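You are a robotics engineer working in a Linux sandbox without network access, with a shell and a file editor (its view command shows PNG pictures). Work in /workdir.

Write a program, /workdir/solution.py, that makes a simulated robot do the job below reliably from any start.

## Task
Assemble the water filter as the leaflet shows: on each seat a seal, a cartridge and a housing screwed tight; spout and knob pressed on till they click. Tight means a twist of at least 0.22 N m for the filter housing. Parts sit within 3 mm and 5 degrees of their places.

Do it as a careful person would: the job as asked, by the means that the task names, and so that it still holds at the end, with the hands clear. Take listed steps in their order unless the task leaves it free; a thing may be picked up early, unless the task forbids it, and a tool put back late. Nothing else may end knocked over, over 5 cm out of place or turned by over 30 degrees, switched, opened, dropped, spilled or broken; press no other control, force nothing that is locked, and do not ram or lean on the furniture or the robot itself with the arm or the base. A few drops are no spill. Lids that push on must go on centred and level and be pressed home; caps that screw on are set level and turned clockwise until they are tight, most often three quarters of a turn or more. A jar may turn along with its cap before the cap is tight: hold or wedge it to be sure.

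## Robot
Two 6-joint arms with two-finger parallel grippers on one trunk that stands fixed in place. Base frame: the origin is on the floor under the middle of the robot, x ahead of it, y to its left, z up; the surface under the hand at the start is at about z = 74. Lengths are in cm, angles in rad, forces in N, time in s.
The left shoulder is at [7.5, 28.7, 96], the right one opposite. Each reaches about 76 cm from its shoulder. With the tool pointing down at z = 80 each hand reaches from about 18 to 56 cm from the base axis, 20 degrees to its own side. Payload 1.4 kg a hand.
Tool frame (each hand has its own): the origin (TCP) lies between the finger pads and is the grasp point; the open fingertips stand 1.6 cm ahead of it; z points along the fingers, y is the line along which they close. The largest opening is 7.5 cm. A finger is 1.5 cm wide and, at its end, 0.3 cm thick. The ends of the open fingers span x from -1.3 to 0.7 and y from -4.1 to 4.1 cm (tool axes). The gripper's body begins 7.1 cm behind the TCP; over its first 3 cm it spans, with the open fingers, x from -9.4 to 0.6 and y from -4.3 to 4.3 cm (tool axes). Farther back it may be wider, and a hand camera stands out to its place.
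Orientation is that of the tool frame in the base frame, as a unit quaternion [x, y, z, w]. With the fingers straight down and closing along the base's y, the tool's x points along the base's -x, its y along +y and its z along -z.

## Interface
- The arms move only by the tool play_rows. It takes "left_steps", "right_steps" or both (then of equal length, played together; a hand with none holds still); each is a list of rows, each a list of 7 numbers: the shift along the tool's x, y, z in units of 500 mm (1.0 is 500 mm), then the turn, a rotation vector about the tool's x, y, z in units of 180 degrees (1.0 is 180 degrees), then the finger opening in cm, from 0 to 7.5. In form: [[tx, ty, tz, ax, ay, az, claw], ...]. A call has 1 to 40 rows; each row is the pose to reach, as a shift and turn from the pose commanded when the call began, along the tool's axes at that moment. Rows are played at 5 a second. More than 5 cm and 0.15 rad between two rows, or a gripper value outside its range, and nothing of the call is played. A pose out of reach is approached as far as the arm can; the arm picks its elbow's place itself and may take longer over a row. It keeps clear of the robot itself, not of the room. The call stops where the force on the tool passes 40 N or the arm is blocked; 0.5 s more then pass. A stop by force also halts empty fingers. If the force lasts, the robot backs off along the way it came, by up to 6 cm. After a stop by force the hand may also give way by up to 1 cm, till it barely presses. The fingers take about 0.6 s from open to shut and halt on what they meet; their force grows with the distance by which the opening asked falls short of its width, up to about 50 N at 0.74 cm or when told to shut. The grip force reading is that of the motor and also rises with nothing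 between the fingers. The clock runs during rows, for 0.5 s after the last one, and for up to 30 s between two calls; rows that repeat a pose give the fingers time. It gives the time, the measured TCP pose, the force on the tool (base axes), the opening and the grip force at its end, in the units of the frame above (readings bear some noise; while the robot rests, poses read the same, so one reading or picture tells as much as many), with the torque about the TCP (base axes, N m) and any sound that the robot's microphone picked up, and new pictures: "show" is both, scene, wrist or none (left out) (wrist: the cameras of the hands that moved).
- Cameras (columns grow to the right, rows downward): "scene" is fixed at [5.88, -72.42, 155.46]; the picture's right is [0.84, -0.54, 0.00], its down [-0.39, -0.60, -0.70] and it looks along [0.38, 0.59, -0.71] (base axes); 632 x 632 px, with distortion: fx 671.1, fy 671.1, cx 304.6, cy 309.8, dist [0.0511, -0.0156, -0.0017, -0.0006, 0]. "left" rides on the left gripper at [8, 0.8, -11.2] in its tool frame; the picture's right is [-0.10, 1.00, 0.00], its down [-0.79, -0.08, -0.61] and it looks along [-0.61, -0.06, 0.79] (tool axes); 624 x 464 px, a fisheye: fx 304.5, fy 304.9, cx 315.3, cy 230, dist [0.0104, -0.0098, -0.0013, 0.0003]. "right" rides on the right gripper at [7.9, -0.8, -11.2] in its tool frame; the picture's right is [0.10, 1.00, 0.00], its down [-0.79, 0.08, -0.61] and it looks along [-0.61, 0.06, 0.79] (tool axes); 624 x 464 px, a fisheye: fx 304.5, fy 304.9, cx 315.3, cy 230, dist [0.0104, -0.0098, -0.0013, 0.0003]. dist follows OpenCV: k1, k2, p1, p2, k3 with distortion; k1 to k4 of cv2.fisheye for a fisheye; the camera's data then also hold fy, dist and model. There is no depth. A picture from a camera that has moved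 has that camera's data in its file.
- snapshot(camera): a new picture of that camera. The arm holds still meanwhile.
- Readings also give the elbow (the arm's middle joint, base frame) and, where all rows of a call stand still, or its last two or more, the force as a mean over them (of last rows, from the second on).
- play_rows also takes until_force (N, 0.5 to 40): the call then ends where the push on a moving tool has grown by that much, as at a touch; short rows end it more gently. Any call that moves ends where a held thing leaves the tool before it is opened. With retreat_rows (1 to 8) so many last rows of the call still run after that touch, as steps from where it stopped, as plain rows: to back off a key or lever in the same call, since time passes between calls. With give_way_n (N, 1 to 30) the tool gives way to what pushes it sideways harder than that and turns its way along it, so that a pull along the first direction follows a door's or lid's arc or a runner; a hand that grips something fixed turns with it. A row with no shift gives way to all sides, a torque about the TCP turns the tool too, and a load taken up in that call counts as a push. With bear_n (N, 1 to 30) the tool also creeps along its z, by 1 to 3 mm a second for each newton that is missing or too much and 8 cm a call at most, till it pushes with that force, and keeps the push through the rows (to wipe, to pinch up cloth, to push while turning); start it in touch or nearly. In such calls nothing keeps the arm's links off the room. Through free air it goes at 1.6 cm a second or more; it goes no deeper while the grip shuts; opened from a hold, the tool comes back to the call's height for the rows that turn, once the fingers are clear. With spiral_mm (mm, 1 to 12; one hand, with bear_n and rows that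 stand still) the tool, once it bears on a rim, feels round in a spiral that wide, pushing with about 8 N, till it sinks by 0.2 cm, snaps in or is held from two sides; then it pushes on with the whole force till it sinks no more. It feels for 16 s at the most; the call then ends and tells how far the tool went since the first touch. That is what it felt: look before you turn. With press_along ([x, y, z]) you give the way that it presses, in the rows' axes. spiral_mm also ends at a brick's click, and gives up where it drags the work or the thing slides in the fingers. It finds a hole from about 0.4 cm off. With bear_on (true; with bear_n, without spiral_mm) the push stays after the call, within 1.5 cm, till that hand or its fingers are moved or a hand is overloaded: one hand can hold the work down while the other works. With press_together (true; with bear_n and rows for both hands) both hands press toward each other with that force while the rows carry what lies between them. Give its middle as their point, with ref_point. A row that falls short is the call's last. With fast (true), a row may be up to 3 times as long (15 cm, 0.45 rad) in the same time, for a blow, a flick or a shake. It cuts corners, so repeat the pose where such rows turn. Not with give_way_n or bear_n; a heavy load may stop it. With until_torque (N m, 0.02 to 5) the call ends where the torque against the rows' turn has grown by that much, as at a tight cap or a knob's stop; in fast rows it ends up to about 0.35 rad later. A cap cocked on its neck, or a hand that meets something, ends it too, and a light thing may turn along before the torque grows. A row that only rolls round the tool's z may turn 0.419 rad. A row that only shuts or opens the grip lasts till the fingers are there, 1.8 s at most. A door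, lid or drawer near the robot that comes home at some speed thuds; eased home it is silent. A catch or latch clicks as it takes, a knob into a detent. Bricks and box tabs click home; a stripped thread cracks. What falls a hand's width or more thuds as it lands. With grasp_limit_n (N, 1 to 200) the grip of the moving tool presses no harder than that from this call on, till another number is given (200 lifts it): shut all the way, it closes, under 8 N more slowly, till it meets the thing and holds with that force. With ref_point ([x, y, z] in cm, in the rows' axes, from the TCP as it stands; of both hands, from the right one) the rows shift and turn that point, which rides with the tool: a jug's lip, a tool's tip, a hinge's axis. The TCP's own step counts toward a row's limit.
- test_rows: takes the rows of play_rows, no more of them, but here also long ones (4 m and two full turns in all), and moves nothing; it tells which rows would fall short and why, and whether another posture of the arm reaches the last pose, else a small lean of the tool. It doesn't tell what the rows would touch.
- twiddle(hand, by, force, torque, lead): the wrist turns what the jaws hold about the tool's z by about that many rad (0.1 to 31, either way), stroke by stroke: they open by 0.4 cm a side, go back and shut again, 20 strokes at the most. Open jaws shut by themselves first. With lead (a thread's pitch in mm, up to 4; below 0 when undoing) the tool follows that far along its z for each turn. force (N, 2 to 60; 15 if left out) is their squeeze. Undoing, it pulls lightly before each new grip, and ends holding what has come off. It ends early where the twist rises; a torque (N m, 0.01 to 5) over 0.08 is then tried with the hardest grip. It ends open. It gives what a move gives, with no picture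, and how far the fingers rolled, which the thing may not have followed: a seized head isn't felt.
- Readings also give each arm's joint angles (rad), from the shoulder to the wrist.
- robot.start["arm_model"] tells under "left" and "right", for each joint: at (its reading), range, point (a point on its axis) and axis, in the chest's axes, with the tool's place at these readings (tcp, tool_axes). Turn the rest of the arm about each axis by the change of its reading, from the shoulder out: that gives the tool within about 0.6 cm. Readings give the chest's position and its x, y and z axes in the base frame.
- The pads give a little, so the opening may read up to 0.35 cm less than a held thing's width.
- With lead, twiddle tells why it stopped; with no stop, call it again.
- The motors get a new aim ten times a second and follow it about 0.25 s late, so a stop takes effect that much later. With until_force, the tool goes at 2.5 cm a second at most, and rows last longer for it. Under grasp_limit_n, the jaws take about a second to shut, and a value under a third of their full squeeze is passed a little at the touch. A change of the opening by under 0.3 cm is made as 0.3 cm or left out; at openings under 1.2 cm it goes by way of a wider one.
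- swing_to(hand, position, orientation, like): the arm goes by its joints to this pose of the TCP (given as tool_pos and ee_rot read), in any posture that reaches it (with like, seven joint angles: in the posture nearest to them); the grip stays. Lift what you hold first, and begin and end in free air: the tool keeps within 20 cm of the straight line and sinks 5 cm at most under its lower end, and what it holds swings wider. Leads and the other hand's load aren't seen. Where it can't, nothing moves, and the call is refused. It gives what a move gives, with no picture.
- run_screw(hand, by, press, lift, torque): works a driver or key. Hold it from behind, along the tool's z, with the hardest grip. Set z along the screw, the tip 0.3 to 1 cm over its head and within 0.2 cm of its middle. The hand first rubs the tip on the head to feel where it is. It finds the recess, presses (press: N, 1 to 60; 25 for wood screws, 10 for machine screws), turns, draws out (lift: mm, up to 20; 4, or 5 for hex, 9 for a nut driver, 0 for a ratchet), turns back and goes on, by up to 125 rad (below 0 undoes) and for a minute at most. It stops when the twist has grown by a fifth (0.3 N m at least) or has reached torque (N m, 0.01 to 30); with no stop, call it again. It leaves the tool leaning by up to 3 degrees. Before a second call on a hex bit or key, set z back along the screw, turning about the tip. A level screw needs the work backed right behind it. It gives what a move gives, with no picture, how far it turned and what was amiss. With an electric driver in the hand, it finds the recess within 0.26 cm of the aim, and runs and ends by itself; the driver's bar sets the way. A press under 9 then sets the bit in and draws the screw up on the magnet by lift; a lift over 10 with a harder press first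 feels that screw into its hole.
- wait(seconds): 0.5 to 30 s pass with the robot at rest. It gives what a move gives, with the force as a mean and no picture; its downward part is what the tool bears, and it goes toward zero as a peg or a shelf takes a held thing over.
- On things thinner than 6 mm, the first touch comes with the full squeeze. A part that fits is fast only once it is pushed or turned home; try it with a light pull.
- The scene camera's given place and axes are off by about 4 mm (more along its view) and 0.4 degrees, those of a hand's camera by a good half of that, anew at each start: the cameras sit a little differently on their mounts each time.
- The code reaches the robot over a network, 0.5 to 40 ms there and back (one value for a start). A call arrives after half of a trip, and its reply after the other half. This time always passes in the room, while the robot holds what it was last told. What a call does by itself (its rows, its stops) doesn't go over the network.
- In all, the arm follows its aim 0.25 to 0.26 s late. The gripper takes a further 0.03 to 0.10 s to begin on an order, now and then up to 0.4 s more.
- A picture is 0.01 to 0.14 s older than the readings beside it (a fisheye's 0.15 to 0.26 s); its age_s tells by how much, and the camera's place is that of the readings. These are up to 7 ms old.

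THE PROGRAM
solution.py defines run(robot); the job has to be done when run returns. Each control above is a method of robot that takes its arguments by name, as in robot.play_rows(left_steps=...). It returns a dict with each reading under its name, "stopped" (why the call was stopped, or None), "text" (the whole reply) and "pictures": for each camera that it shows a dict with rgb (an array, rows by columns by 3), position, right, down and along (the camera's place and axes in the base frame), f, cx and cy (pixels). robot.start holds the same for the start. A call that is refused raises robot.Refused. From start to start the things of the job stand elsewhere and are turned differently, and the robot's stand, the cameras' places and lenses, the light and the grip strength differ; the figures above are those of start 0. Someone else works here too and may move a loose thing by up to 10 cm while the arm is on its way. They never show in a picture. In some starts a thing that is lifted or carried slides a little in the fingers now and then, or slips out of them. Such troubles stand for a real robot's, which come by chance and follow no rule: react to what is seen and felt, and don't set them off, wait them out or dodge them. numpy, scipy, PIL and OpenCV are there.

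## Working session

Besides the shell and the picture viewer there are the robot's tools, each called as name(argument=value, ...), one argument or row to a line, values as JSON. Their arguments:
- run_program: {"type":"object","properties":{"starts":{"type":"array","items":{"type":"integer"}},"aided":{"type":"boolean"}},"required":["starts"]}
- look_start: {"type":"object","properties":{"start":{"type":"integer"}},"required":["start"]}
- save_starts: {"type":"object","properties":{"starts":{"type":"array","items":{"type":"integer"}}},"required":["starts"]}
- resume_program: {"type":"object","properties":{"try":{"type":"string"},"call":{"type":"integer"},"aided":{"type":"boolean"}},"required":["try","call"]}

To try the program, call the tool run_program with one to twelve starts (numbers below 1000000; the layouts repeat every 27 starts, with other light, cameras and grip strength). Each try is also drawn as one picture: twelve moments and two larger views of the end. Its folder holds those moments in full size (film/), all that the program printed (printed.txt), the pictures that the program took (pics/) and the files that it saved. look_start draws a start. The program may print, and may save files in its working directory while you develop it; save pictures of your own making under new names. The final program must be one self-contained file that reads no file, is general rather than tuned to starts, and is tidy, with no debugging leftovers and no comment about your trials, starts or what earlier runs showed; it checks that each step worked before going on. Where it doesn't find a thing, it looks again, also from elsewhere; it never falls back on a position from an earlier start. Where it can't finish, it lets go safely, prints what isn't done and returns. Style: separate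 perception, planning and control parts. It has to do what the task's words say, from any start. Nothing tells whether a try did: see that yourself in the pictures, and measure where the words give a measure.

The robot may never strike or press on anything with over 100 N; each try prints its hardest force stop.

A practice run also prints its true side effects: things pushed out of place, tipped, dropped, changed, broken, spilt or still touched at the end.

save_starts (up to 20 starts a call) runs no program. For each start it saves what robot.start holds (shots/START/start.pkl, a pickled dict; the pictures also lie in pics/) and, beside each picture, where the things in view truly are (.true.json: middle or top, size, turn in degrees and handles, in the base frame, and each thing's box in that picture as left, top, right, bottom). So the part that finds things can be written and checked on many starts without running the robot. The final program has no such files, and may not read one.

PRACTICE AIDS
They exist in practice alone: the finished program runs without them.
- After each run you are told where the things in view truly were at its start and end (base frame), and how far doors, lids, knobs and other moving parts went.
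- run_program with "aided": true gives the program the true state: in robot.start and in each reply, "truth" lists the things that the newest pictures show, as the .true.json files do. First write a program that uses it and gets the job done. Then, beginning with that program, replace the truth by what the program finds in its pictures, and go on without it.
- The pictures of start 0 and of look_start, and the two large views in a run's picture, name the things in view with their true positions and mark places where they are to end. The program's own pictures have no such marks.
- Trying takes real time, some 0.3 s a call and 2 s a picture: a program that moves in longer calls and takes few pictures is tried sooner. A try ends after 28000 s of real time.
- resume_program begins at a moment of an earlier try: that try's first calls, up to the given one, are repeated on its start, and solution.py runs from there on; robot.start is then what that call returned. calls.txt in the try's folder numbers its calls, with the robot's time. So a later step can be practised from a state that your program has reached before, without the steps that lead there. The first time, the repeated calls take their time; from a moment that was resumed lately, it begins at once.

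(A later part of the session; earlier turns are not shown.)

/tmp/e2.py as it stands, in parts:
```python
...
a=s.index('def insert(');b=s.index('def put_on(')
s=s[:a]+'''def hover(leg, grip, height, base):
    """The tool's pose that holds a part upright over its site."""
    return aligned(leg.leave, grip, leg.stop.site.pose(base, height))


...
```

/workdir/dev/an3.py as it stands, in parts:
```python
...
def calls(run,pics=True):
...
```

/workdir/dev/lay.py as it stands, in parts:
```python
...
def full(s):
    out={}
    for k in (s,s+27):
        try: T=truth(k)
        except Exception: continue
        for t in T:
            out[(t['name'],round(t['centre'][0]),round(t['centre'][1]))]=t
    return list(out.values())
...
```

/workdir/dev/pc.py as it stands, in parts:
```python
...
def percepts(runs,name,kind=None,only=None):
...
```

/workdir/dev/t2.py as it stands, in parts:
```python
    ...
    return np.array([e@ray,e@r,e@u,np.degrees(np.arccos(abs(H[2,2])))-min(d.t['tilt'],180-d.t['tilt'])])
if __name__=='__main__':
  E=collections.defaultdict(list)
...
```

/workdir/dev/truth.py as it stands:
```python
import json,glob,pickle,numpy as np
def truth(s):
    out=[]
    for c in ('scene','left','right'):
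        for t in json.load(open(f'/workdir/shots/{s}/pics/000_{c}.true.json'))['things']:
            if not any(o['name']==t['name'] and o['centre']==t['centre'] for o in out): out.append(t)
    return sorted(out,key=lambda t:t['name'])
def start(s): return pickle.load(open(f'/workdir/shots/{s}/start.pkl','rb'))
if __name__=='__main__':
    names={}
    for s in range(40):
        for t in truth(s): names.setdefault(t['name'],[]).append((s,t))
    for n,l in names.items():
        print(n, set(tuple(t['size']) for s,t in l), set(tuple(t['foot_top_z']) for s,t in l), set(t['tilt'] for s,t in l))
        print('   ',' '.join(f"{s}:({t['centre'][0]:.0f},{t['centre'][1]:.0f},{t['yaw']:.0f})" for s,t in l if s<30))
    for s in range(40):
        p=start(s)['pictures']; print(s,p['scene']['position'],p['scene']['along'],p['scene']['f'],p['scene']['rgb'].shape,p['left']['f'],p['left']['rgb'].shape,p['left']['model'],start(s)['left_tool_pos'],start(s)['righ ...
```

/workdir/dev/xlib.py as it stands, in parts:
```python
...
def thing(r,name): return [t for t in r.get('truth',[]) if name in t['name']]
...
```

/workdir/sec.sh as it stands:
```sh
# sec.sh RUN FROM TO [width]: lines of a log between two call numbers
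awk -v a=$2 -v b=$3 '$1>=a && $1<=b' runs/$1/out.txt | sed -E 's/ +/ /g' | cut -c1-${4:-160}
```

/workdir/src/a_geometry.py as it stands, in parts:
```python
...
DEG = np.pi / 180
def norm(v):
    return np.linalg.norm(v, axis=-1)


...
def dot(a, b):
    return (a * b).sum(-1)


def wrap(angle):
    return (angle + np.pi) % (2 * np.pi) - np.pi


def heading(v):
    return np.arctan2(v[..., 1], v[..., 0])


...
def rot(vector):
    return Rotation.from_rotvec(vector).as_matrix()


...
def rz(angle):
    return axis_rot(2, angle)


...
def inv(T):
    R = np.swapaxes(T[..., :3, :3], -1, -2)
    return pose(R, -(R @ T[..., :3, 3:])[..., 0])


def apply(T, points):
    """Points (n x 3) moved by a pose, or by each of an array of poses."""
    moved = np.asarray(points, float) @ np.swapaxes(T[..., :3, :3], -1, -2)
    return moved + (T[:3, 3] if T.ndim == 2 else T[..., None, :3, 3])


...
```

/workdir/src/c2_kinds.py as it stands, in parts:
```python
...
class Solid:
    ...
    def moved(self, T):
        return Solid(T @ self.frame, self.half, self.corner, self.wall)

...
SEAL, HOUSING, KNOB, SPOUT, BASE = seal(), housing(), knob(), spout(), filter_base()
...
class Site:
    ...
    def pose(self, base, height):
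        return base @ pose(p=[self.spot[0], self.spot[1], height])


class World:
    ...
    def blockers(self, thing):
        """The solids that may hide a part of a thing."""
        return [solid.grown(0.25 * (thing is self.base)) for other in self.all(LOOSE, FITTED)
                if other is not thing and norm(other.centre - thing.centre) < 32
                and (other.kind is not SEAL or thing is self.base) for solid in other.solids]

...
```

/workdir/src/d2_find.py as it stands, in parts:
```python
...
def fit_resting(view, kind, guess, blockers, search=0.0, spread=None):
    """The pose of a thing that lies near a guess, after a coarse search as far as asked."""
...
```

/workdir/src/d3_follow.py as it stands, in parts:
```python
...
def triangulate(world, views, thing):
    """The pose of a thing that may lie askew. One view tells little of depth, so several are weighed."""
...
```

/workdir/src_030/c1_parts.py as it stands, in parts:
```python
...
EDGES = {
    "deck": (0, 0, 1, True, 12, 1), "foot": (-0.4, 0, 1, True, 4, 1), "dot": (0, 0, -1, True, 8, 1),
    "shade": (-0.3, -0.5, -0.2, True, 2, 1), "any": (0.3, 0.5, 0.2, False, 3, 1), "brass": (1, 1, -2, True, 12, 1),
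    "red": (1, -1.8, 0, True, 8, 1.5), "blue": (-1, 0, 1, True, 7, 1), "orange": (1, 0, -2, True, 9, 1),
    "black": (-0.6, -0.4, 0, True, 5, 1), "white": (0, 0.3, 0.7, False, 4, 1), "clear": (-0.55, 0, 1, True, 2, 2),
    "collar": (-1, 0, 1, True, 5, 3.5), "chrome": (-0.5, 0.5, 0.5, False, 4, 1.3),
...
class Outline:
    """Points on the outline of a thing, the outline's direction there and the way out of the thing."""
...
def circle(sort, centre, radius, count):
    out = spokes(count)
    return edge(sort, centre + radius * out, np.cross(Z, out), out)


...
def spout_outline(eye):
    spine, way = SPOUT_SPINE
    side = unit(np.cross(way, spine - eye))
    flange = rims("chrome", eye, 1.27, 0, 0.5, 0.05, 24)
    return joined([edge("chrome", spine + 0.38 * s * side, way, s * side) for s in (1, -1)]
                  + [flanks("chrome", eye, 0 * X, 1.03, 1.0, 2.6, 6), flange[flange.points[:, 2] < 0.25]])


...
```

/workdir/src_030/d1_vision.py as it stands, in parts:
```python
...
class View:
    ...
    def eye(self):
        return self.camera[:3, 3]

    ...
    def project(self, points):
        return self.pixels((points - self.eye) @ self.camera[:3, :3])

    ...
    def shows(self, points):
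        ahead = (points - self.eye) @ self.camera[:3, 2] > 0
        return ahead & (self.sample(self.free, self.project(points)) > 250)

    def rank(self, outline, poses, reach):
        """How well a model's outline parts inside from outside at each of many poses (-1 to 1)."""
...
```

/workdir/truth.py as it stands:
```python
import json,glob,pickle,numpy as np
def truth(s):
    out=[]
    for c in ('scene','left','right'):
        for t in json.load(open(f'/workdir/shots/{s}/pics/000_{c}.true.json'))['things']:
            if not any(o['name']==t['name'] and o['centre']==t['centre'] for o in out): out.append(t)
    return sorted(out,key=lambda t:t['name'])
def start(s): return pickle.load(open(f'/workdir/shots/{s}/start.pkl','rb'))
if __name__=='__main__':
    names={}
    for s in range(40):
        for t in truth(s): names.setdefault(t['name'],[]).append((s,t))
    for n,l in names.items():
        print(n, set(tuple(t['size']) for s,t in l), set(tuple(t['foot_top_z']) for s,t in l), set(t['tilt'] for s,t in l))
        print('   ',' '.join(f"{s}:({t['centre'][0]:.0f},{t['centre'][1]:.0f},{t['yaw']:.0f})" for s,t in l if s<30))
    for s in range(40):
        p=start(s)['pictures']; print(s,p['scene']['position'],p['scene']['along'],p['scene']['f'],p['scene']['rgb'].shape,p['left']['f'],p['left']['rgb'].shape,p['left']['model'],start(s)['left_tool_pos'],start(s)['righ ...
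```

```bash
cd /workdir; for s in 58 59 62 64 66 69 71 76 77 78; do echo "== $s"; sed -n '/===== spout/,$p' runs/033_start$s/out.txt | grep -E "triangulate|follow|MISHAP|shut w.* of 0.78|!!" | sed -E 's/ +/ /g' | awk '/shut/{if(n++>0)next}1' | cut -c1-175 | head -14; done
```

```text
== 58
 38 triangulate [60.61 -39.3 75.91] tilt 87.9 roll 1.2 was [60.76 -39.59 75.87] 0.74/0.92 0.59/0.98 0.63/0.99 | T [61.7 -39. 75.8] tilt 87 yaw -119 
 38 follow spout [0. 0. 0.] 0.58/0.99 
 39 follow spout [-0.02 0.02 -0.] 0.55/0.90 
 41 shut w0.76 of 0.78 
 50 triangulate [32.36 -27.88 75.22] tilt 94.4 roll 1.1 was [32. -28. 75.36] 0.77/0.92 0.88/1.00 0.69/1.00 | T [33.5 -27.9 75.] tilt 94 yaw -150 
 50 follow spout [-0.04 -0.02 -0.] 0.71/1.00 
 51 follow spout [-0.06 -0. -0.] 0.67/0.67 
 87 !! stopped in row 12 (left hand): the arm was blocked; the commanded pose is now the measured snap 
== 59
 40 triangulate [50.26 -44. 75.2] tilt 92.5 roll 1.1 was [50.87 -43.87 74.86] 0.73/1.00 0.78/1.00 0.78/1.00 | T [50.5 -43.4 75.] tilt 94 yaw -112 
 40 follow spout [-0.03 -0.02 -0.] 0.72/1.00 
 41 follow spout [0.02 0.02 0.] 0.59/0.76 
 43 shut w0.76 of 0.78 
 52 triangulate [50.01 -43.8 75.39] tilt 96.3 roll -0.2 was [50. -44. 75.36] 0.71/0.84 0.82/1.00 0.57/1.00 | T [50.4 -43.4 75.] tilt 94 yaw -180 
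 52 follow spout [0.04 -0.02 0.] 0.51/1.00 
 53 follow spout [-0.07 0.02 -0.] 0.57/0.65 
 91 !! snap 
== 62
 41 triangulate [43.5 -21.56 75.74] tilt 94.9 roll 10.5 was [43.56 -21.87 74.96] 0.79/0.89 0.73/0.99 0.59/0.99 | T [43.6 -21.9 75.9] tilt 94 yaw 167 
 41 follow spout [-0.04 0.37 -0.] 0.42/1.00 0.52/0.99 
 42 follow spout [0.01 -0. 0.] 0.48/0.71 
 44 shut w0.78 of 0.78 
 71 !! snap 
== 64
 39 triangulate [67.41 -19.21 75.92] tilt 88.7 roll 1.3 was [67.73 -19.87 75.87] 0.65/1.00 0.59/1.00 0.57/1.00 | T [72.9 -21.2 75.2] tilt 87 yaw -22 
 39 follow spout [-0.04 -0.01 -0.] 0.55/1.00 
 40 follow spout [-0.56 -1.52 0.] 0.28/0.76 0.36/0.83 
 40 MISHAP the spout has moved
 43 triangulate [67.43 -19.23 75.94] tilt 89.6 roll 3.3 was [66.8 -20.74 75.92] 0.63/1.00 0.57/1.00 0.63/1.00 | T [72.9 -21.2 75.2] tilt 87 yaw -22 
 43 follow spout [-0.01 -0. 0.] 0.48/1.00 
 44 follow spout [-0. -0.3 -0.] 0.37/0.92 0.39/0.93 
 46 MISHAP the right hand missed its grip
 51 triangulate [67.58 -18.9 75.91] tilt 88.8 roll 3.5 was [67.41 -19.53 75.94] 0.62/1.00 0.58/1.00 0.64/1.00 | T [72.8 -21.1 75.2] tilt 87 yaw -22 
 51 follow spout [0.02 -0.01 -0.] 0.55/1.00 
 52 follow spout [-0.29 -0.31 0.] 0.38/1.00 0.34/0.97 
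 54 MISHAP the right hand missed its grip
== 66
 40 triangulate [53.06 -19.18 75.8] tilt 98.3 roll -2.7 was [53.18 -19.14 75.72] 0.82/0.88 0.76/1.00 0.81/1.00 | T [53.3 -19.4 75.7] tilt 99 yaw -47 
 40 follow spout [0.03 0.01 0.] 0.70/1.00 
 41 follow spout [-0.05 0.04 -0.] 0.64/0.87 
 43 shut w0.79 of 0.78 
 52 triangulate [55.69 -30.17 75.33] tilt 94.7 roll -1.0 was [56. -30. 75.36] 0.72/0.98 0.73/1.00 0.80/1.00 | T [56.1 -30.4 75.] tilt 94 yaw 0 
 52 follow spout [0.02 -0.02 0.] 0.53/1.00 
 53 follow spout [0.01 -0.03 -0.] 0.67/0.65 
 55 !! stopped in row 2 (right hand): the force on the tool passed its limit at 40 N (the reading 
 55 MISHAP the right arm stopped: stopped in row 2 (right hand): the force on the tool passed its limit at 40 N (the readings are from after the stop); the comma
 60 triangulate [56.47 -29.65 75.27] tilt 95.0 roll -1.8 was [55.72 -30.22 75.33] 0.70/0.98 0.84/1.00 0.80/1.00 | T [56.9 -29.8 75.] tilt 94 yaw 3 
 60 follow spout [0. 0.04 0.] 0.45/1.00 
 61 follow spout [-0.01 -0.05 -0.] 0.66/0.70 
 63 MISHAP the right hand missed its grip
 68 triangulate [56.72 -29.65 75.26] tilt 96.0 roll -0.3 was [56.46 -29.66 75.27] 0.72/0.97 0.84/1.00 0.80/1.00 | T [57.1 -29.8 75.] tilt 94 yaw 2 
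== 69
 41 triangulate [56.24 -29.36 75.87] tilt 89.0 roll 0.1 was [56.58 -29.13 75.8] 0.74/0.94 0.85/0.90 0.60/1.00 | T [57.6 -28.1 75.7] tilt 88 yaw 111 
 41 follow spout [0.03 0.03 0.] 0.50/1.00 
 42 follow spout [-0.01 0.04 -0.] 0.40/0.85 0.40/0.85 
 44 shut w0.76 of 0.78 
 53 triangulate [27.65 -44.26 75.38] tilt 94.0 roll -0.1 was [28. -44. 75.36] 0.75/0.92 0.58/1.00 0.59/0.92 | T [30.2 -43.7 75.] tilt 94 yaw 121 
 53 follow spout [-0.03 0.04 0.] 0.55/0.92 
 54 follow spout [-0.08 0.02 0.] 0.62/0.69 
 87 !! snap 
== 71
 40 triangulate [52.19 -35.72 75.92] tilt 98.6 roll -5.8 was [52.35 -35.81 75.94] 0.82/0.91 0.80/1.00 0.84/0.90 | T [52.3 -34.8 75.6] tilt 98 yaw -36 
 40 follow spout [-0.02 0.04 -0.] 0.65/0.90 
 42 follow spout [0.04 -0.02 -0.] 0.59/0.71 
 44 shut w0.78 of 0.78 
118 !! snap 
== 76
 39 triangulate [65. -23.57 75.69] tilt 100.2 roll 2.8 was [65. -23.48 75.97] 0.71/1.00 0.79/1.00 0.80/1.00 | T [65.4 -23.2 75.7] tilt 99 yaw 127 
 39 follow spout [-0.04 0.05 -0.] 0.74/1.00 
 40 follow spout [0.3 0.3 -0.] 0.43/0.91 0.35/0.90 
 42 shut w0.76 of 0.78 
 53 triangulate [37.4 23.01 75.22] tilt 94.1 roll 0.8 was [38. 24. 75.36] 0.86/0.93 0.73/1.00 0.70/0.89 | T [38.1 23.2 75.] tilt 94 yaw 150 
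 53 follow spout [-0.02 0.01 -0.] 0.68/0.90 
 54 follow spout [-0.08 0.01 0.] 0.62/0.74 
 89 !! snap 
== 77
 40 triangulate [45.09 -48.27 75.22] tilt 94.5 roll 0.1 was [45.9 -48.82 74.8] 0.68/1.00 0.76/1.00 0.80/1.00 | T [46.3 -48.3 75.] tilt 94 yaw 43 
 40 follow spout [0.04 0.04 0.] 0.70/1.00 
 41 follow spout [-0.02 -0. -0.] 0.38/0.75 0.38/0.75 
 43 shut w0.80 of 0.78 
 52 triangulate [31.68 14.43 75.48] tilt 92.7 roll -1.3 was [32. 14. 75.36] 0.84/0.97 0.83/1.00 0.62/1.00 | T [32.2 13.9 74.9] tilt 93 yaw 60 
 52 follow spout [0.01 0.02 0.] 0.59/1.00 
 53 follow spout [-0.27 -0.01 -0.] 0.38/0.69 0.61/0.70 
118 MISHAP the spout does not go on
127 triangulate [32.1 14.15 75.48] tilt 92.8 roll -0.3 was [32. 14. 75.36] 0.81/0.98 0.82/1.00 0.61/1.00 | T [32.6 13.6 74.9] tilt 93 yaw 60 
127 follow spout [0.01 0.03 0.] 0.63/1.00 
128 follow spout [-0.03 -0.07 -0.] 0.46/0.69 
155 !! snap 
== 78
 38 triangulate [50.74 -32.52 75.49] tilt 92.1 roll 2.9 was [51.81 -33.88 74.89] 0.47/0.94 0.64/0.98 0.49/0.92 | T [50.5 -31.9 76.2] tilt 95 yaw 32 
 38 follow spout NONE 0.40/0.93 0.27/0.94 | T [50.5 -31.9 76.2] tilt 95 yaw 32 
 39 follow spout [-0.24 0.22 0.] 0.33/0.71 0.42/0.72 
 41 MISHAP the right hand missed its grip
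 46 triangulate [50.45 -32.52 76.1] tilt 92.1 roll 6.1 was [50.5 -32.3 75.49] 0.67/0.79 0.51/1.00 0.45/1.00 | T [50.3 -31.9 75.9] tilt 95 yaw 30 
 46 follow spout [-0.36 0.02 -0.] 0.38/1.00 0.34/1.00 
 47 follow spout [0.22 -0.03 -0.] 0.36/0.69 0.45/0.67 
 48 MISHAP something is in the way of the right hand
 54 triangulate [50.47 -32.49 76.16] tilt 93.9 roll 10.0 was [50.31 -32.52 76.1] 0.65/0.87 0.53/1.00 0.53/1.00 | T [50.3 -31.9 75.9] tilt 95 yaw 30 
 54 follow spout NONE 0.38/1.00 0.24/1.00 | T [50.3 -31.9 75.9] tilt 95 yaw 30 
 55 follow spout [-0.22 -0.03 -0.] 0.43/0.73 0.52/0.73 
 57 MISHAP the right hand missed its grip
```

```bash
cd /workdir && cat dev/pc.py dev/ov.py dev/pic.py; cat dev/an3.py
```

```text
# loader for recorded perception calls: for d in percepts(runs,name): d.world,d.view,d.args,d.result,d.truth,d.base (base pose seen in that view)
exec(open('/workdir/dev/an3.py').read())
from types import SimpleNamespace as NS
KINDS={k.name:k for k in (*INVENTORY,BASE)}
def percepts(runs,name,kind=None,only=None):
    for run in sorted(glob.glob('/workdir/runs/'+runs)):
        if not os.path.exists(run+'/percepts.pkl'): continue
        f=open(run+'/percepts.pkl','rb');L=[]
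        while 1:
            try: L.append(pickle.load(f))
            except Exception: break
        bases={d['n']:d['result'] for d in L if d['name']=='sight_base'};seen=set()
        for d in L:
            if d['name']!=name or only and d['n'] not in only: continue
            w=World();w.things=[Thing(KINDS[n],p,s) for n,p,s in d['things']];w.base=w.things[0];args=[];th=None
            for a in d['args']:
                if isinstance(a,tuple) and a[0]=='T': th=a=w.things[a[1]]
                elif isinstance(a,tuple): th=w.things[a[2]];a=Site(*[r for r in SITES if r[0]==a[1]][0],th)
                args.append(a)
            if kind and kind not in th.kind.name or (d['n'],id(th) if name=='follow' else 0) in seen: continue
            seen.add((d['n'],0))
            v=View.__new__(View);vars(v).update(d['view']);v.free=cv2.imdecode(d['free'],0)
            v.rgb=np.ascontiguousarray(cv2.imread(run+'/c%03d_%s.png'%(d['n'],v.side or 'scene'))[:,:,::-1])
            if name=='fit_held': th.pose=v.tool@d['result']
            b=[x for x in d['truth'] if 'filter base' in x['name']]
            B=pose(rz(b[0]['yaw']*DEG),b[0]['centre'][:2]+[74.5])@pose(p=X) if b else None
            yield NS(run=os.path.basename(run),n=d['n'],world=w,view=v,args=args,thing=th,result=d['result'],truth=d['truth'],base=bases.get(d['n']),B=B,t=th and truth_of(d['truth'],th),opening=d['opening'])
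# ov.py NAME KIND run:n ... : zoomed overlays; green = result, red = argument (guess)
exec(open('/workdir/dev/pc.py').read())
name,kind=sys.argv[1:3];ims=[];H=int(os.environ.get('H',60));S=int(os.environ.get('S',360))
for a in sys.argv[3:]:
    run,n=a.split(':');run=run if '_' in run else os.environ.get('R','030')+'_start'+run
    d=next(percepts(run,name,kind,[int(n)]));v=d.view;K=d.thing.kind
    if name=='fit_held': Ts=[v.tool@d.args[1],v.tool@d.result]
    elif name=='follow': Ts=[d.thing.pose,d.result]
    else: Ts=[d.args[1]@inv(d.world.base.pose)@d.thing.pose,None if d.result is None else d.args[1]@d.result]
    c=v.project(apply(Ts[0],K.centre));k=S/(2*H);M=np.array([[k,0,-(c[0]-H)*k],[0,k,-(c[1]-H)*k]])
    I=cv2.warpAffine(v.rgb[:,:,::-1],M,(S,S),flags=cv2.INTER_CUBIC);I=np.uint8(255*(I/255.)**0.7)
    for T,col in zip(Ts,((0,0,255),(0,255,0))):
        if T is None: continue
        P=K.outline(apply(inv(T),v.eye)).moved(T).points
        for x,y in v.project(P)[v.shows(P)]@M[:,:2].T+M[:,2]: cv2.circle(I,(int(x),int(y)),1,col,-1)
    cv2.putText(I,a,(5,20),0,.6,(0,255,255),2);ims.append(I)
c=min(len(ims),int(os.environ.get('C',4)))
while len(ims)%c: ims.append(ims[0]*0)
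cv2.imwrite('/workdir/v/a.png',np.vstack([np.hstack(ims[i:i+c]) for i in range(0,len(ims),c)]))
# pic.py RUN N N N ...: montage of recorded pictures (rotated upright)
import sys,cv2,glob,numpy as np
r=sys.argv[1];ims=[]
for n in sys.argv[2:]:
    if ':' in n: r,n=n.split(':')
    I=cv2.imread(glob.glob('/workdir/runs/%s/c%03d_*.png'%(r,int(n)))[0]);I=cv2.resize(I,(624,464));cv2.putText(I,n,(5,20),0,.7,(0,255,255),2);ims.append(I)
c=2 if len(ims) in(2,4) else min(3,len(ims))
while len(ims)%c: ims.append(ims[0]*0)
I=np.vstack([np.hstack(ims[i:i+c]) for i in range(0,len(ims),c)]);cv2.imwrite('/workdir/v/a.png',I if c<3 else cv2.resize(I,None,fx=.75,fy=.75,interpolation=cv2.INTER_AREA))
import sys,pickle,os,json,time,glob,numpy as np
sys.path.insert(0,'/workdir/dev')
from truth import start,truth
np.set_printoptions(precision=2,suppress=True,linewidth=200)
for f in sorted(glob.glob('/workdir/src/*.py')): exec(compile(open(f).read(),f,'exec'))
_s=open('/workdir/dev/an2.py').read();exec(_s[_s.index('def draw('):])
def calls(run,pics=True):
    d='/workdir/runs/'+run;f=open(d+'/calls.pkl','rb');L=[]
    while 1:
        try: L.append(pickle.load(f))
        except Exception: break
    class P(dict):
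        def __missing__(s,k):
            if k!='rgb': raise KeyError(k)
            return np.ascontiguousarray(cv2.imread(s['file'])[:,:,::-1])
    for n,(name,kw,r) in enumerate(L): r['pictures']={c:P(p,file=d+'/c%03d_%s.png'%(n,c)) for c,p in r['pictures'].items()}
    return L
TN={'seal':'sealing','housing':'housing','spout':'swivel','knob':'knob','seal rest':'rest','spout holder':'holder','filter base':'filter base'}
def truth_of(T,th):
    n=TN.get(th.kind.name,th.kind.name.split()[0]);l=[t for t in T if n in t['name']]
    return min(l,key=lambda t:norm(np.array(t['centre'])-th.centre)) if l else None
def overlay(v,things,scale=1):
    I=cv2.resize(v.rgb[:,:,::-1],None,fx=scale,fy=scale).copy();m=cv2.resize(v.free,None,fx=scale,fy=scale)==0;I[m]=I[m]//2+[40,0,0]
    for t in things:
        P=ol(t.kind.outline,t.pose,v).points
        for x,y in v.project(P)[v.shows(P)]: cv2.circle(I,(int((x+.5)*scale),int((y+.5)*scale)),1 if scale>1.4 else 0,(0,255,0),-1)
    return I
```

```bash
cd /workdir && R=033 H=150 S=480 C=3 python3 dev/ov.py follow spout 64:37 64:39 66:53 78:37 78:38 78:46
```

```text
Traceback (most recent call last):
  File "/workdir/dev/ov.py", line 6, in <module>
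    d=next(percepts(run,name,kind,[int(n)]));v=d.view;K=d.thing.kind
  File "<string>", line 18, in percepts
TypeError: list indices must be integers or slices, not float
```

View /workdir/v/a.png

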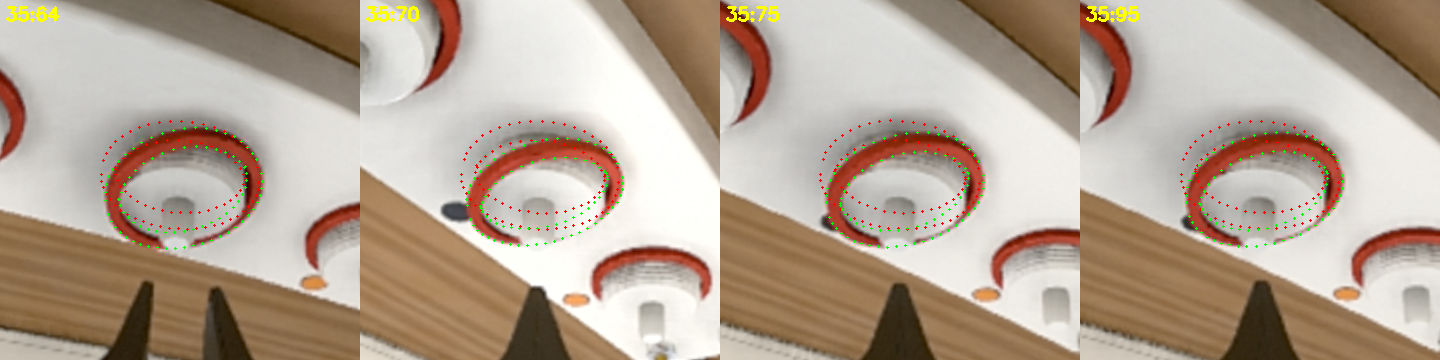

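```bash
cd /workdir && sed -i "s/elif isinstance(a,tuple): th=/elif isinstance(a,tuple) and a[0]=='S': th=/" dev/pc.py && R=033 H=150 S=480 C=3 python3 dev/ov.py follow spout 64:37 64:39 66:53 78:37 78:38 78:46
```

```text
(no output)
```

View /workdir/v/a.png

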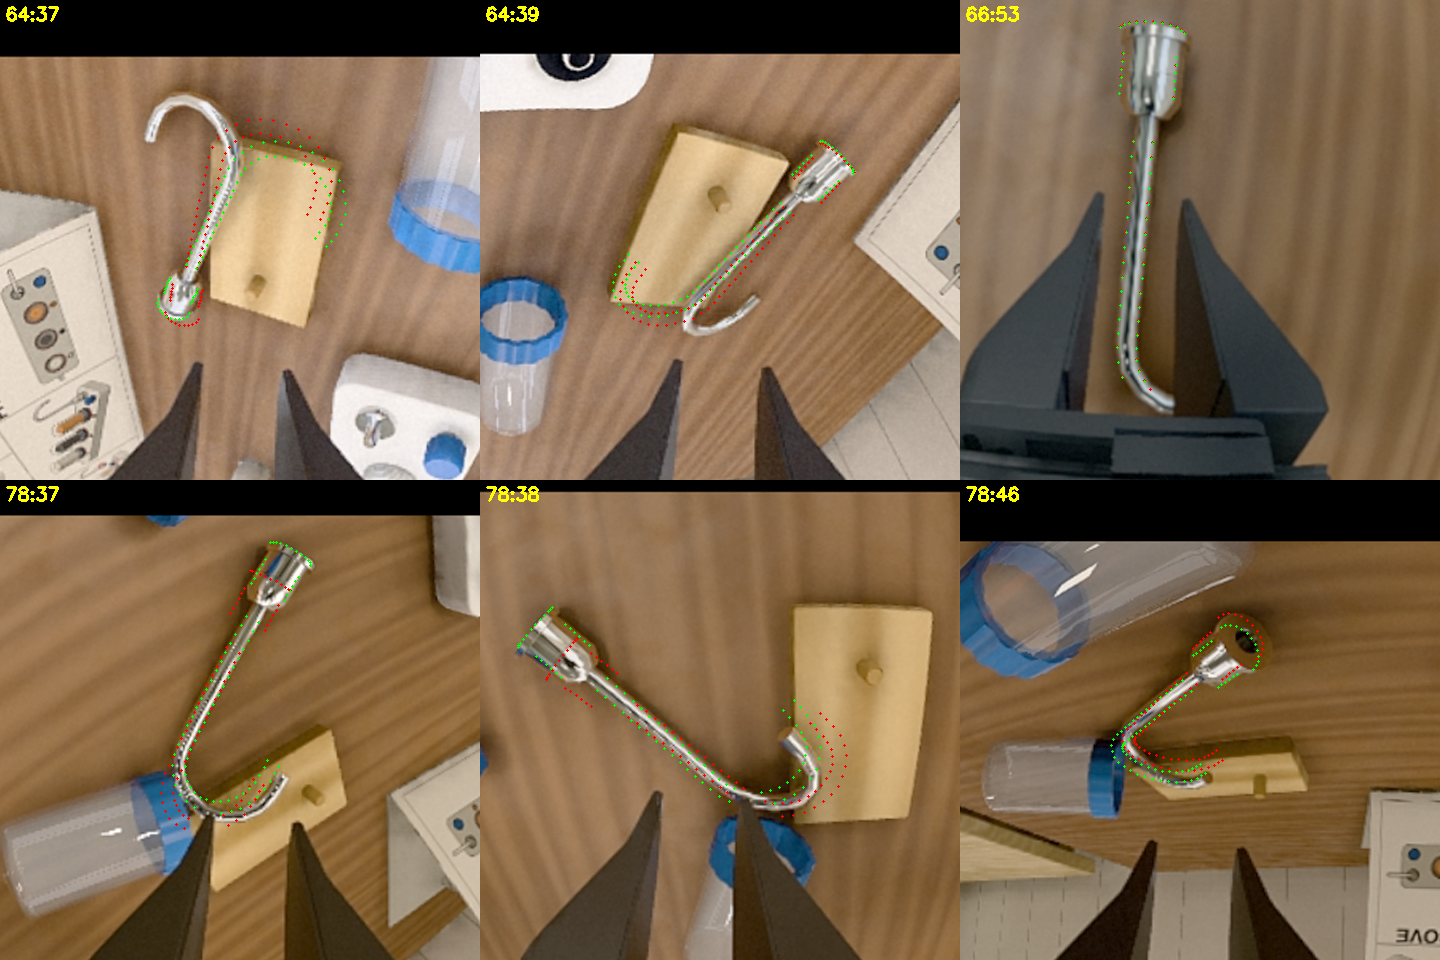

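```bash
cd /workdir && sh sec.sh 033_start66 43 75 150 | grep -v "sight_base"; python3 - <<'E'
exec(open('/workdir/dev/an3.py').read())
L=calls('033_start66')
for n in (53,54,55,56,62,63,64):
    r=L[n][2];print(n,len(L[n][1].get('right_steps',[])),r['right_tool_pos'],r['right_contact_force'],r['right_opening'],r['right_grip_force'],(np.degrees(r['right_joint angles'])).round())
E
python3 dev/pic.py 033_start66 53 61
```

```text
 43 shut w0.79 of 0.78 
 44 fit_held [-0.15 0.02 -0.] 0.0 0.83/0.46 w0.79 
 44 plan_leg right 5.1 [52.99 -19.08 79.38] lean8 o2.4 -> [53.49 -27.6 76.44] lean3 
 45 fit_held [-0.04 -0.02 0.] 0.0 0.59/0.46 w0.79 
 45 set_down t146
 46 fit_held [0.02 0. -0.] 0.0 0.49/0.46 w0.79 
 47 let_go lag [-0.08 -0.04 -0.06]
 49 plan_leg right 1.9 [56. -30. 75.36] lean31 o2.4 -> site lean62 
 52 triangulate [55.69 -30.17 75.33] tilt 94.7 roll -1.0 was [56. -30. 75.36] 0.72/0.98 0.73/1.00 0.80/1.00 | T [56.1 -30.4 75.] tilt 94 yaw 0 
 52 plan_leg right 1.9 [55.69 -30.17 75.33] lean32 o2.4 -> site lean62 
 52 pick_up t171
 52 follow spout [0.02 -0.02 0.] 0.53/1.00 
 53 follow spout [0.01 -0.03 -0.] 0.67/0.65 
 55 !! stopped in row 2 (right hand): the force on the tool passed its limit at 40 N (the reading 
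 55 MISHAP the right arm stopped: stopped in row 2 (right hand): the force on the tool passed its limit at 40 N (the readings are from after the stop)
 55 let_go lag [0. 0. 0.]
 57 plan_leg right 1.9 [55.72 -30.22 75.33] lean32 o2.4 -> site lean62 
 60 triangulate [56.47 -29.65 75.27] tilt 95.0 roll -1.8 was [55.72 -30.22 75.33] 0.70/0.98 0.84/1.00 0.80/1.00 | T [56.9 -29.8 75.] tilt 94 yaw 3 
 60 plan_leg right 3.1 [56.47 -29.65 75.27] lean27 o2.4 -> site lean68 
 60 pick_up t196
 60 follow spout [0. 0.04 0.] 0.45/1.00 
 61 follow spout [-0.01 -0.05 -0.] 0.66/0.70 
 63 MISHAP the right hand missed its grip
 63 let_go lag [0.04 0.11 0.27]
 65 plan_leg right 3.1 [56.46 -29.66 75.27] lean27 o2.4 -> site lean68 
 68 triangulate [56.72 -29.65 75.26] tilt 96.0 roll -0.3 was [56.46 -29.66 75.27] 0.72/0.97 0.84/1.00 0.80/1.00 | T [57.1 -29.8 75.] tilt 94 yaw 2 
 68 plan_leg right 2.5 [56.72 -29.65 75.26] lean33 o2.4 -> site lean62 
 68 pick_up t221
 68 follow spout [0.39 -0.01 0.] 0.41/1.00 0.59/1.00 
 69 follow spout [-0.26 -0. 0.] 0.35/0.67 0.33/0.67 
 71 MISHAP the right hand missed its grip
 71 let_go lag [0. 0.05 0.16]
 74 end t238 cpu16
53 27 [53.45, -30.57, 80.94] [1.2, 0.0, -0.5] 2.38 0.1 [-16.  69.   0.  50.  72.  56.  68.]
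54 12 [53.35, -28.27, 77.46] [-1.4, 0.3, 0.5] 2.38 0.1 [-13.  69.   0.  57.  63.  56.  71.]
55 2 [53.31, -28.2, 77.9] [1.3, -1.4, 0.3] 0.0 44.4 [-14.  69.   0.  57.  63.  55.  71.]
56 2 [53.36, -28.23, 77.79] [0.7, -0.4, 0.5] 2.41 0.1 [-14.  69.   0.  57.  63.  56.  71.]
62 12 [54.17, -27.64, 77.55] [-2.5, 0.5, 0.3] 2.41 0.1 [-11.  71.   0.  49.  68.  62.  70.]
63 2 [54.21, -27.53, 77.82] [-1.1, -0.3, 0.8] 0.0 44.5 [-11.  71.   0.  49.  68.  61.  70.]
64 2 [54.11, -27.58, 77.77] [-1.1, 0.1, 0.3] 2.41 0.0 [-11.  71.   0.  49.  68.  62.  70.]
```

View /workdir/v/a.png

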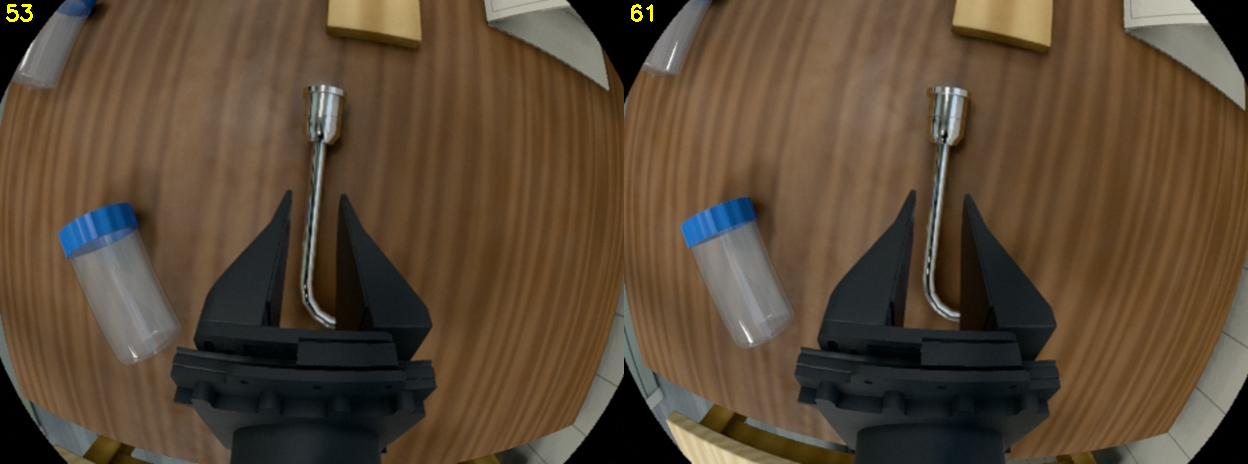

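```bash
cd /workdir && cat > dev/t20.py <<'E'
# triangulation of the lying spout on recorded triples
exec(open('/workdir/dev/pc.py').read())
import re
def triples(runs):
    for run in sorted(glob.glob('/workdir/runs/'+runs)):
        name=os.path.basename(run);Ns=[int(l.split()[0]) for l in open(run+'/out.txt') if ' triangulate ' in l]
        P={d.n:d for d in percepts(name,'follow','spout')} if Ns else {}
        for N in Ns:
            ds=[P[n] for n in sorted(P) if n<=N][-3:];yield name,N,ds
def show(rows,H=130,S=300,C=6):
    ims=[]
    for label,v,T in rows:
        c=v.project(apply(T,SPOUT.centre));k=S/(2*H);M=np.array([[k,0,-(c[0]-H)*k],[0,k,-(c[1]-H)*k]]);I=cv2.warpAffine(v.rgb[:,:,::-1],M,(S,S),flags=cv2.INTER_CUBIC);I=np.uint8(255*(I/255.)**0.7)
        P=SPOUT.outline(apply(inv(T),v.eye)).moved(T).points
        for x,y in v.project(P)[v.shows(P)]@M[:,:2].T+M[:,2]: cv2.circle(I,(int(x),int(y)),1,(0,255,0),-1)
        cv2.putText(I,label,(5,20),0,.6,(0,255,255),2);ims.append(I)
    while len(ims)%C: ims.append(ims[0]*0)
    cv2.imwrite('/workdir/v/a.png',np.vstack([np.hstack(ims[i:i+C]) for i in range(0,len(ims),C)]))
if __name__=='__main__':
    exec(os.environ.get('PRE',''));rows=[]
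    for name,N,ds in triples(sys.argv[1]):
        d=ds[-1];t0=time.process_time();T=triangulate(d.world,[x.view for x in ds],d.thing);t0=time.process_time()-t0;t=d.t;c=apply(T,SPOUT.centre)
        sup=[fit_resting(x.view,SPOUT,T,d.world.blockers(d.thing),0,(.005,.005,.01,.2,.2,.05)).support for x in ds]
        print(name[-2:],N,'err',c-t['centre'],'tilt %.1f (%d) roll %.1f dyaw %.0f'%(np.degrees(np.arccos(T[2,2])),t['tilt'],np.degrees(np.arcsin(T[2,0])),np.degrees(wrap(heading(T[:3,0])-t['yaw']*DEG))),np.array(sup),'%.1fs'%t0)
        if '%s:%d'%(name[-2:],N) in sys.argv[2:]: rows+=[('%s:%d'%(name[-2:],x.n),x.view,T) for x in ds]
    if rows: show(rows)
E
python3 dev/t20.py '033_*' | cut -c1-100 > /tmp/a.txt; PRE="EDGES['chrome']=(-0.55,0,1,True,4,1.3)" python3 dev/t20.py '033_*' | cut -d' ' -f3- > /tmp/b.txt; paste /tmp/a.txt /tmp/b.txt | sed -E 's/ +/ /g'
```

```text
58 38 err [-1.09 -0.3 0.11] tilt 87.9 (87) roll 1.2 dyaw -0 [0.71 0.62 0.64] 0.1s	err [-1.1 -0.29 0.11] tilt 87.8 (87) roll 1.0 dyaw -0 [0.69 0.6 0.64] 0.1s
58 50 err [-1.13 0.02 0.21] tilt 94.2 (94) roll 1.1 dyaw 0 [0.78 0.89 0.72] 0.1s	err [-1.2 0.09 0.57] tilt 96.7 (94) roll 4.3 dyaw -1 [0.69 0.77 0.53] 0.1s
59 40 err [-0.25 -0.61 0.3 ] tilt 93.6 (94) roll 1.3 dyaw -0 [0.79 0.76 0.71] 0.1s	err [-0.25 -0.61 0.3 ] tilt 93.7 (94) roll 1.5 dyaw -0 [0.75 0.74 0.72] 0.1s
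59 52 err [-0.42 -0.3 0.58] tilt 98.4 (94) roll 1.5 dyaw -1 [0.7 0.67 0.48] 0.1s	err [-0.36 -0.39 0.21] tilt 94.9 (94) roll 0.4 dyaw -0 [0.65 0.82 0.62] 0.1s
62 41 err [-0.04 0.39 0.05] tilt 95.5 (94) roll 15.9 dyaw -0 [0.78 0.55 0.6 ] 0.1s	err [0.05 0.29 0.22] tilt 95.6 (94) roll 22.0 dyaw -1 [0.84 0.74 0.69] 0.1s
64 39 err [-5.48 1.99 0.74] tilt 88.7 (87) roll 2.1 dyaw -178 [0.49 0.54 0.55] 0.1s	err [-5.51 2.07 0.91] tilt 87.5 (87) roll 3.3 dyaw -179 [0.58 0.46 0.51] 0.1s
64 43 err [-5.48 1.97 0.77] tilt 89.6 (87) roll 4.1 dyaw -178 [0.62 0.56 0.49] 0.1s	err [-5.47 2.11 0.85] tilt 87.9 (87) roll 3.0 dyaw -179 [0.52 0.51 0.61] 0.1s
64 51 err [-5.22 2.19 0.72] tilt 88.8 (87) roll 3.7 dyaw -179 [0.6 0.54 0.54] 0.1s	err [-5.22 2.22 0.76] tilt 88.3 (87) roll 3.4 dyaw -180 [0.5 0.5 0.49] 0.1s
66 40 err [-0.24 0.22 0.11] tilt 98.5 (99) roll -2.2 dyaw 1 [0.8 0.73 0.76] 0.1s	err [-0.24 0.21 0.11] tilt 98.5 (99) roll -2.2 dyaw 1 [0.8 0.72 0.79] 0.1s
66 52 err [-0.41 0.23 0.33] tilt 94.7 (94) roll -1.0 dyaw 1 [0.67 0.64 0.7 ] 0.1s	err [-0.41 0.23 0.33] tilt 94.7 (94) roll -1.2 dyaw 1 [0.65 0.64 0.76] 0.1s
66 60 err [-0.43 0.15 0.26] tilt 94.9 (94) roll -2.0 dyaw 2 [0.67 0.71 0.65] 0.1s	err [-0.43 0.11 0.28] tilt 95.3 (94) roll -2.1 dyaw 3 [0.69 0.71 0.54] 0.1s
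66 68 err [-0.38 0.14 0.26] tilt 96.1 (94) roll -0.1 dyaw 2 [0.67 0.66 0.6 ] 0.1s	err [-0.37 0.14 0.25] tilt 96.1 (94) roll -0.3 dyaw 2 [0.65 0.68 0.6 ] 0.1s
69 41 err [-1.36 -1.26 0.17] tilt 89.0 (88) roll 0.2 dyaw -1 [0.6 0.81 0.54] 0.1s	err [-1.35 -1.25 0.17] tilt 88.7 (88) roll -0.1 dyaw -1 [0.6 0.78 0.58] 0.1s
69 53 err [-2.55 -0.56 0.38] tilt 94.0 (94) roll -0.2 dyaw -1 [0.66 0.66 0.58] 0.1s	err [-2.55 -0.57 0.4 ] tilt 94.0 (94) roll 0.0 dyaw -1 [0.69 0.67 0.55] 0.1s
71 40 err [-0.11 -0.91 0.32] tilt 98.7 (98) roll -5.6 dyaw -1 [0.79 0.78 0.8 ] 0.1s	err [-0.11 -0.91 0.33] tilt 98.6 (98) roll -5.9 dyaw -1 [0.74 0.75 0.78] 0.1s
76 39 err [-0.36 -0.34 -0.04] tilt 100.3 (99) roll 2.8 dyaw -0 [0.64 0.72 0.78] 0.1s	err [-0.29 -0.31 -0.04] tilt 100.7 (99) roll 2.3 dyaw 1 [0.66 0.72 0.78] 0.1s
76 53 err [-0.7 -0.19 0.22] tilt 94.1 (94) roll 1.1 dyaw -0 [0.73 0.73 0.71] 0.1s	err [-0.69 -0.18 0.23] tilt 94.3 (94) roll 1.3 dyaw -0 [0.76 0.72 0.68] 0.1s
77 40 err [-1.2 0.03 0.22] tilt 94.5 (94) roll 0.1 dyaw 0 [0.74 0.58 0.78] 0.1s	err [-1.2 0.04 0.22] tilt 94.4 (94) roll -0.1 dyaw 1 [0.67 0.59 0.76] 0.1s
77 52 err [-0.52 0.53 0.59] tilt 92.8 (93) roll -1.3 dyaw -0 [0.72 0.81 0.58] 0.1s	err [-0.47 0.56 0.5 ] tilt 92.1 (93) roll -1.2 dyaw -0 [0.73 0.81 0.51] 0.1s
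77 127 err [-0.52 0.53 0.62] tilt 93.2 (93) roll -0.4 dyaw -0 [0.75 0.8 0.57] 0.1s	err [-0.44 0.57 0.48] tilt 92.0 (93) roll -0.3 dyaw -1 [0.78 0.8 0.55] 0.1s
78 38 err [ 0.19 -0.53 -0.17] tilt 90.9 (95) roll 6.5 dyaw 6 [0.36 0.54 0.4 ] 0.1s	err [ 0.31 -0.66 0.26] tilt 96.0 (95) roll 9.4 dyaw 4 [0.32 0.55 0.42] 0.1s
78 46 err [ 0.08 -0.6 -0.01] tilt 91.2 (95) roll 10.6 dyaw 4 [0.7 0.49 0.44] 0.1s	err [ 0.15 -0.65 0.25] tilt 94.1 (95) roll 11.3 dyaw 2 [0.61 0.56 0.44] 0.1s
78 54 err [ 0.09 -0.58 0.08] tilt 91.9 (95) roll 11.5 dyaw 4 [0.59 0.47 0.46] 0.1s	err [ 0.01 -0.64 0.21] tilt 92.6 (95) roll 15.8 dyaw 3 [0.5 0.57 0.44] 0.1s
```

```bash
cd /workdir && cat > /tmp/tri.py <<'E'
EDGES['steel']=(-0.55,0,1,True,float(os.environ.get('TH',6)),1.3)
def lying_outline(eye):
    o=spout_outline(eye);return Outline(o.points,o.tangents,o.outward,np.full(len(o.points),'steel'))
def sift(views,outline_of,guess,frame,spread):
    random=np.random.default_rng(0);local=inv(frame)@guess
    placed=lambda x: frame@pose(rot(x[...,:3]*spread[:3]),x[...,3:]*spread[3:])@local
    spread=np.array(spread,float);mean,cov=np.zeros(6),np.eye(6)
    for reach in eval(os.environ.get('RE','(.9,.7,.55,.45,.4,.35,.35)')):
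        x=random.multivariate_normal(mean,cov,500);T=placed(mean)
        scores=np.mean([v.rank(outline_of(apply(inv(T),v.eye)),placed(x),reach*v.f/norm(frame[:3,3]-v.eye)) for v in views],0)-0.004*dot(x,x)
        best=x[np.argsort(scores)[-40:]];mean,cov=best.mean(0),1.3*np.cov(best.T)
    return placed(mean),scores.max()
def triangulate(world,views,thing):
    res=[]
    for roll in (0,np.pi):
        G=thing.pose@pose(rz(roll));frame=G@pose(p=8*Z)
        res.append(sift(views,lying_outline,G,frame,(0.07,0.07,0.3,0.8,0.6,1.0)))
    print(np.array([r[1] for r in res]),end=' ')
    return max(res,key=lambda r:r[1])[0]
E
PRE="exec(open('/tmp/tri.py').read())" python3 dev/t20.py '033_*' 78:38 78:46 64:39 62:41 59:52 77:52| sed -E 's/ +/ /g'
```

```text
[0.98 0.64] 58 38 err [-0.92 -0.35 0.3 ] tilt 88.3 (87) roll -1.1 dyaw -0 [0.65 0.5 0.51] 0.5s
[0.97 0.63] 58 50 err [-1.12 0.02 0.46] tilt 95.9 (94) roll 2.9 dyaw -0 [0.64 0.84 0.51] 0.5s
[1. 0.64] 59 40 err [-0.22 -0.56 0.41] tilt 94.4 (94) roll 1.5 dyaw -1 [0.76 0.69 0.7 ] 0.4s
[0.91 0.71] 59 52 err [-0.27 -0.31 0.41] tilt 96.5 (94) roll 2.3 dyaw -1 [0.67 0.71 0.51] 0.4s
[0.91 0.6 ] 62 41 err [0.03 0.19 0.33] tilt 96.6 (94) roll 22.6 dyaw -2 [0.82 0.71 0.58] 0.4s
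[0.63 0.98] 64 39 err [-0.91 0.39 0.36] tilt 87.0 (87) roll -15.3 dyaw -0 [0.77 0.62 0.69] 0.5s
[0.64 0.99] 64 43 err [-0.79 0.47 0.23] tilt 87.4 (87) roll -14.7 dyaw 0 [0.81 0.8 0.78] 0.5s
[0.62 0.97] 64 51 err [-0.56 0.46 0.11] tilt 86.8 (87) roll -14.6 dyaw -1 [0.75 0.78 0.83] 0.5s
[0.95 0.59] 66 40 err [-0.28 0.14 0.25] tilt 98.5 (99) roll -1.6 dyaw 1 [0.78 0.63 0.74] 0.4s
[0.95 0.59] 66 52 err [-0.3 0.14 0.5 ] tilt 97.8 (94) roll 0.7 dyaw 1 [0.66 0.58 0.54] 0.4s
[0.96 0.61] 66 60 err [-0.25 0.16 0.45] tilt 97.2 (94) roll -0.1 dyaw 2 [0.64 0.75 0.52] 0.4s
[0.95 0.61] 66 68 err [-0.26 0.17 0.43] tilt 96.9 (94) roll 0.2 dyaw 1 [0.55 0.63 0.58] 0.4s
[0.91 0.56] 69 41 err [-1.35 -1.31 0.51] tilt 90.8 (88) roll 4.1 dyaw -1 [0.51 0.53 0.57] 0.4s
[0.92 0.6 ] 69 53 err [-2.46 -0.61 0.54] tilt 96.3 (94) roll 1.8 dyaw -1 [0.67 0.58 0.51] 0.4s
[0.93 0.59] 71 40 err [ 0.04 -0.92 0.38] tilt 97.3 (98) roll -6.5 dyaw -1 [0.72 0.79 0.68] 0.4s
[0.94 0.69] 76 39 err [-0.26 -0.34 0.14] tilt 101.7 (99) roll 2.5 dyaw -1 [0.6 0.52 0.7 ] 0.4s
[0.9 0.57] 76 53 err [-0.6 -0.28 0.35] tilt 96.4 (94) roll 3.0 dyaw -1 [0.8 0.57 0.67] 0.4s
[0.96 0.59] 77 40 err [-1.19 0.05 0.45] tilt 95.3 (94) roll 0.5 dyaw 0 [0.57 0.37 0.62] 0.4s
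[0.84 0.49] 77 52 err [-0.34 0.65 0.6 ] tilt 93.9 (93) roll -1.2 dyaw 0 [0.73 0.8 0.59] 0.4s
[0.85 0.49] 77 127 err [-0.36 0.64 0.67] tilt 94.0 (93) roll 1.2 dyaw -1 [0.71 0.79 0.62] 0.4s
[0.86 0.6 ] 78 38 err [-0.14 -0.77 0.56] tilt 96.5 (95) roll 33.6 dyaw -1 [0.55 0.42 0.52] 0.4s
[0.82 0.59] 78 46 err [-0.11 -0.84 0.59] tilt 97.5 (95) roll 27.8 dyaw -2 [0.62 0.42 0.41] 0.4s
[0.85 0.59] 78 54 err [-0.04 -0.83 0.54] tilt 97.4 (95) roll 26.4 dyaw -1 [0.57 0.51 0.41] 0.4s
```

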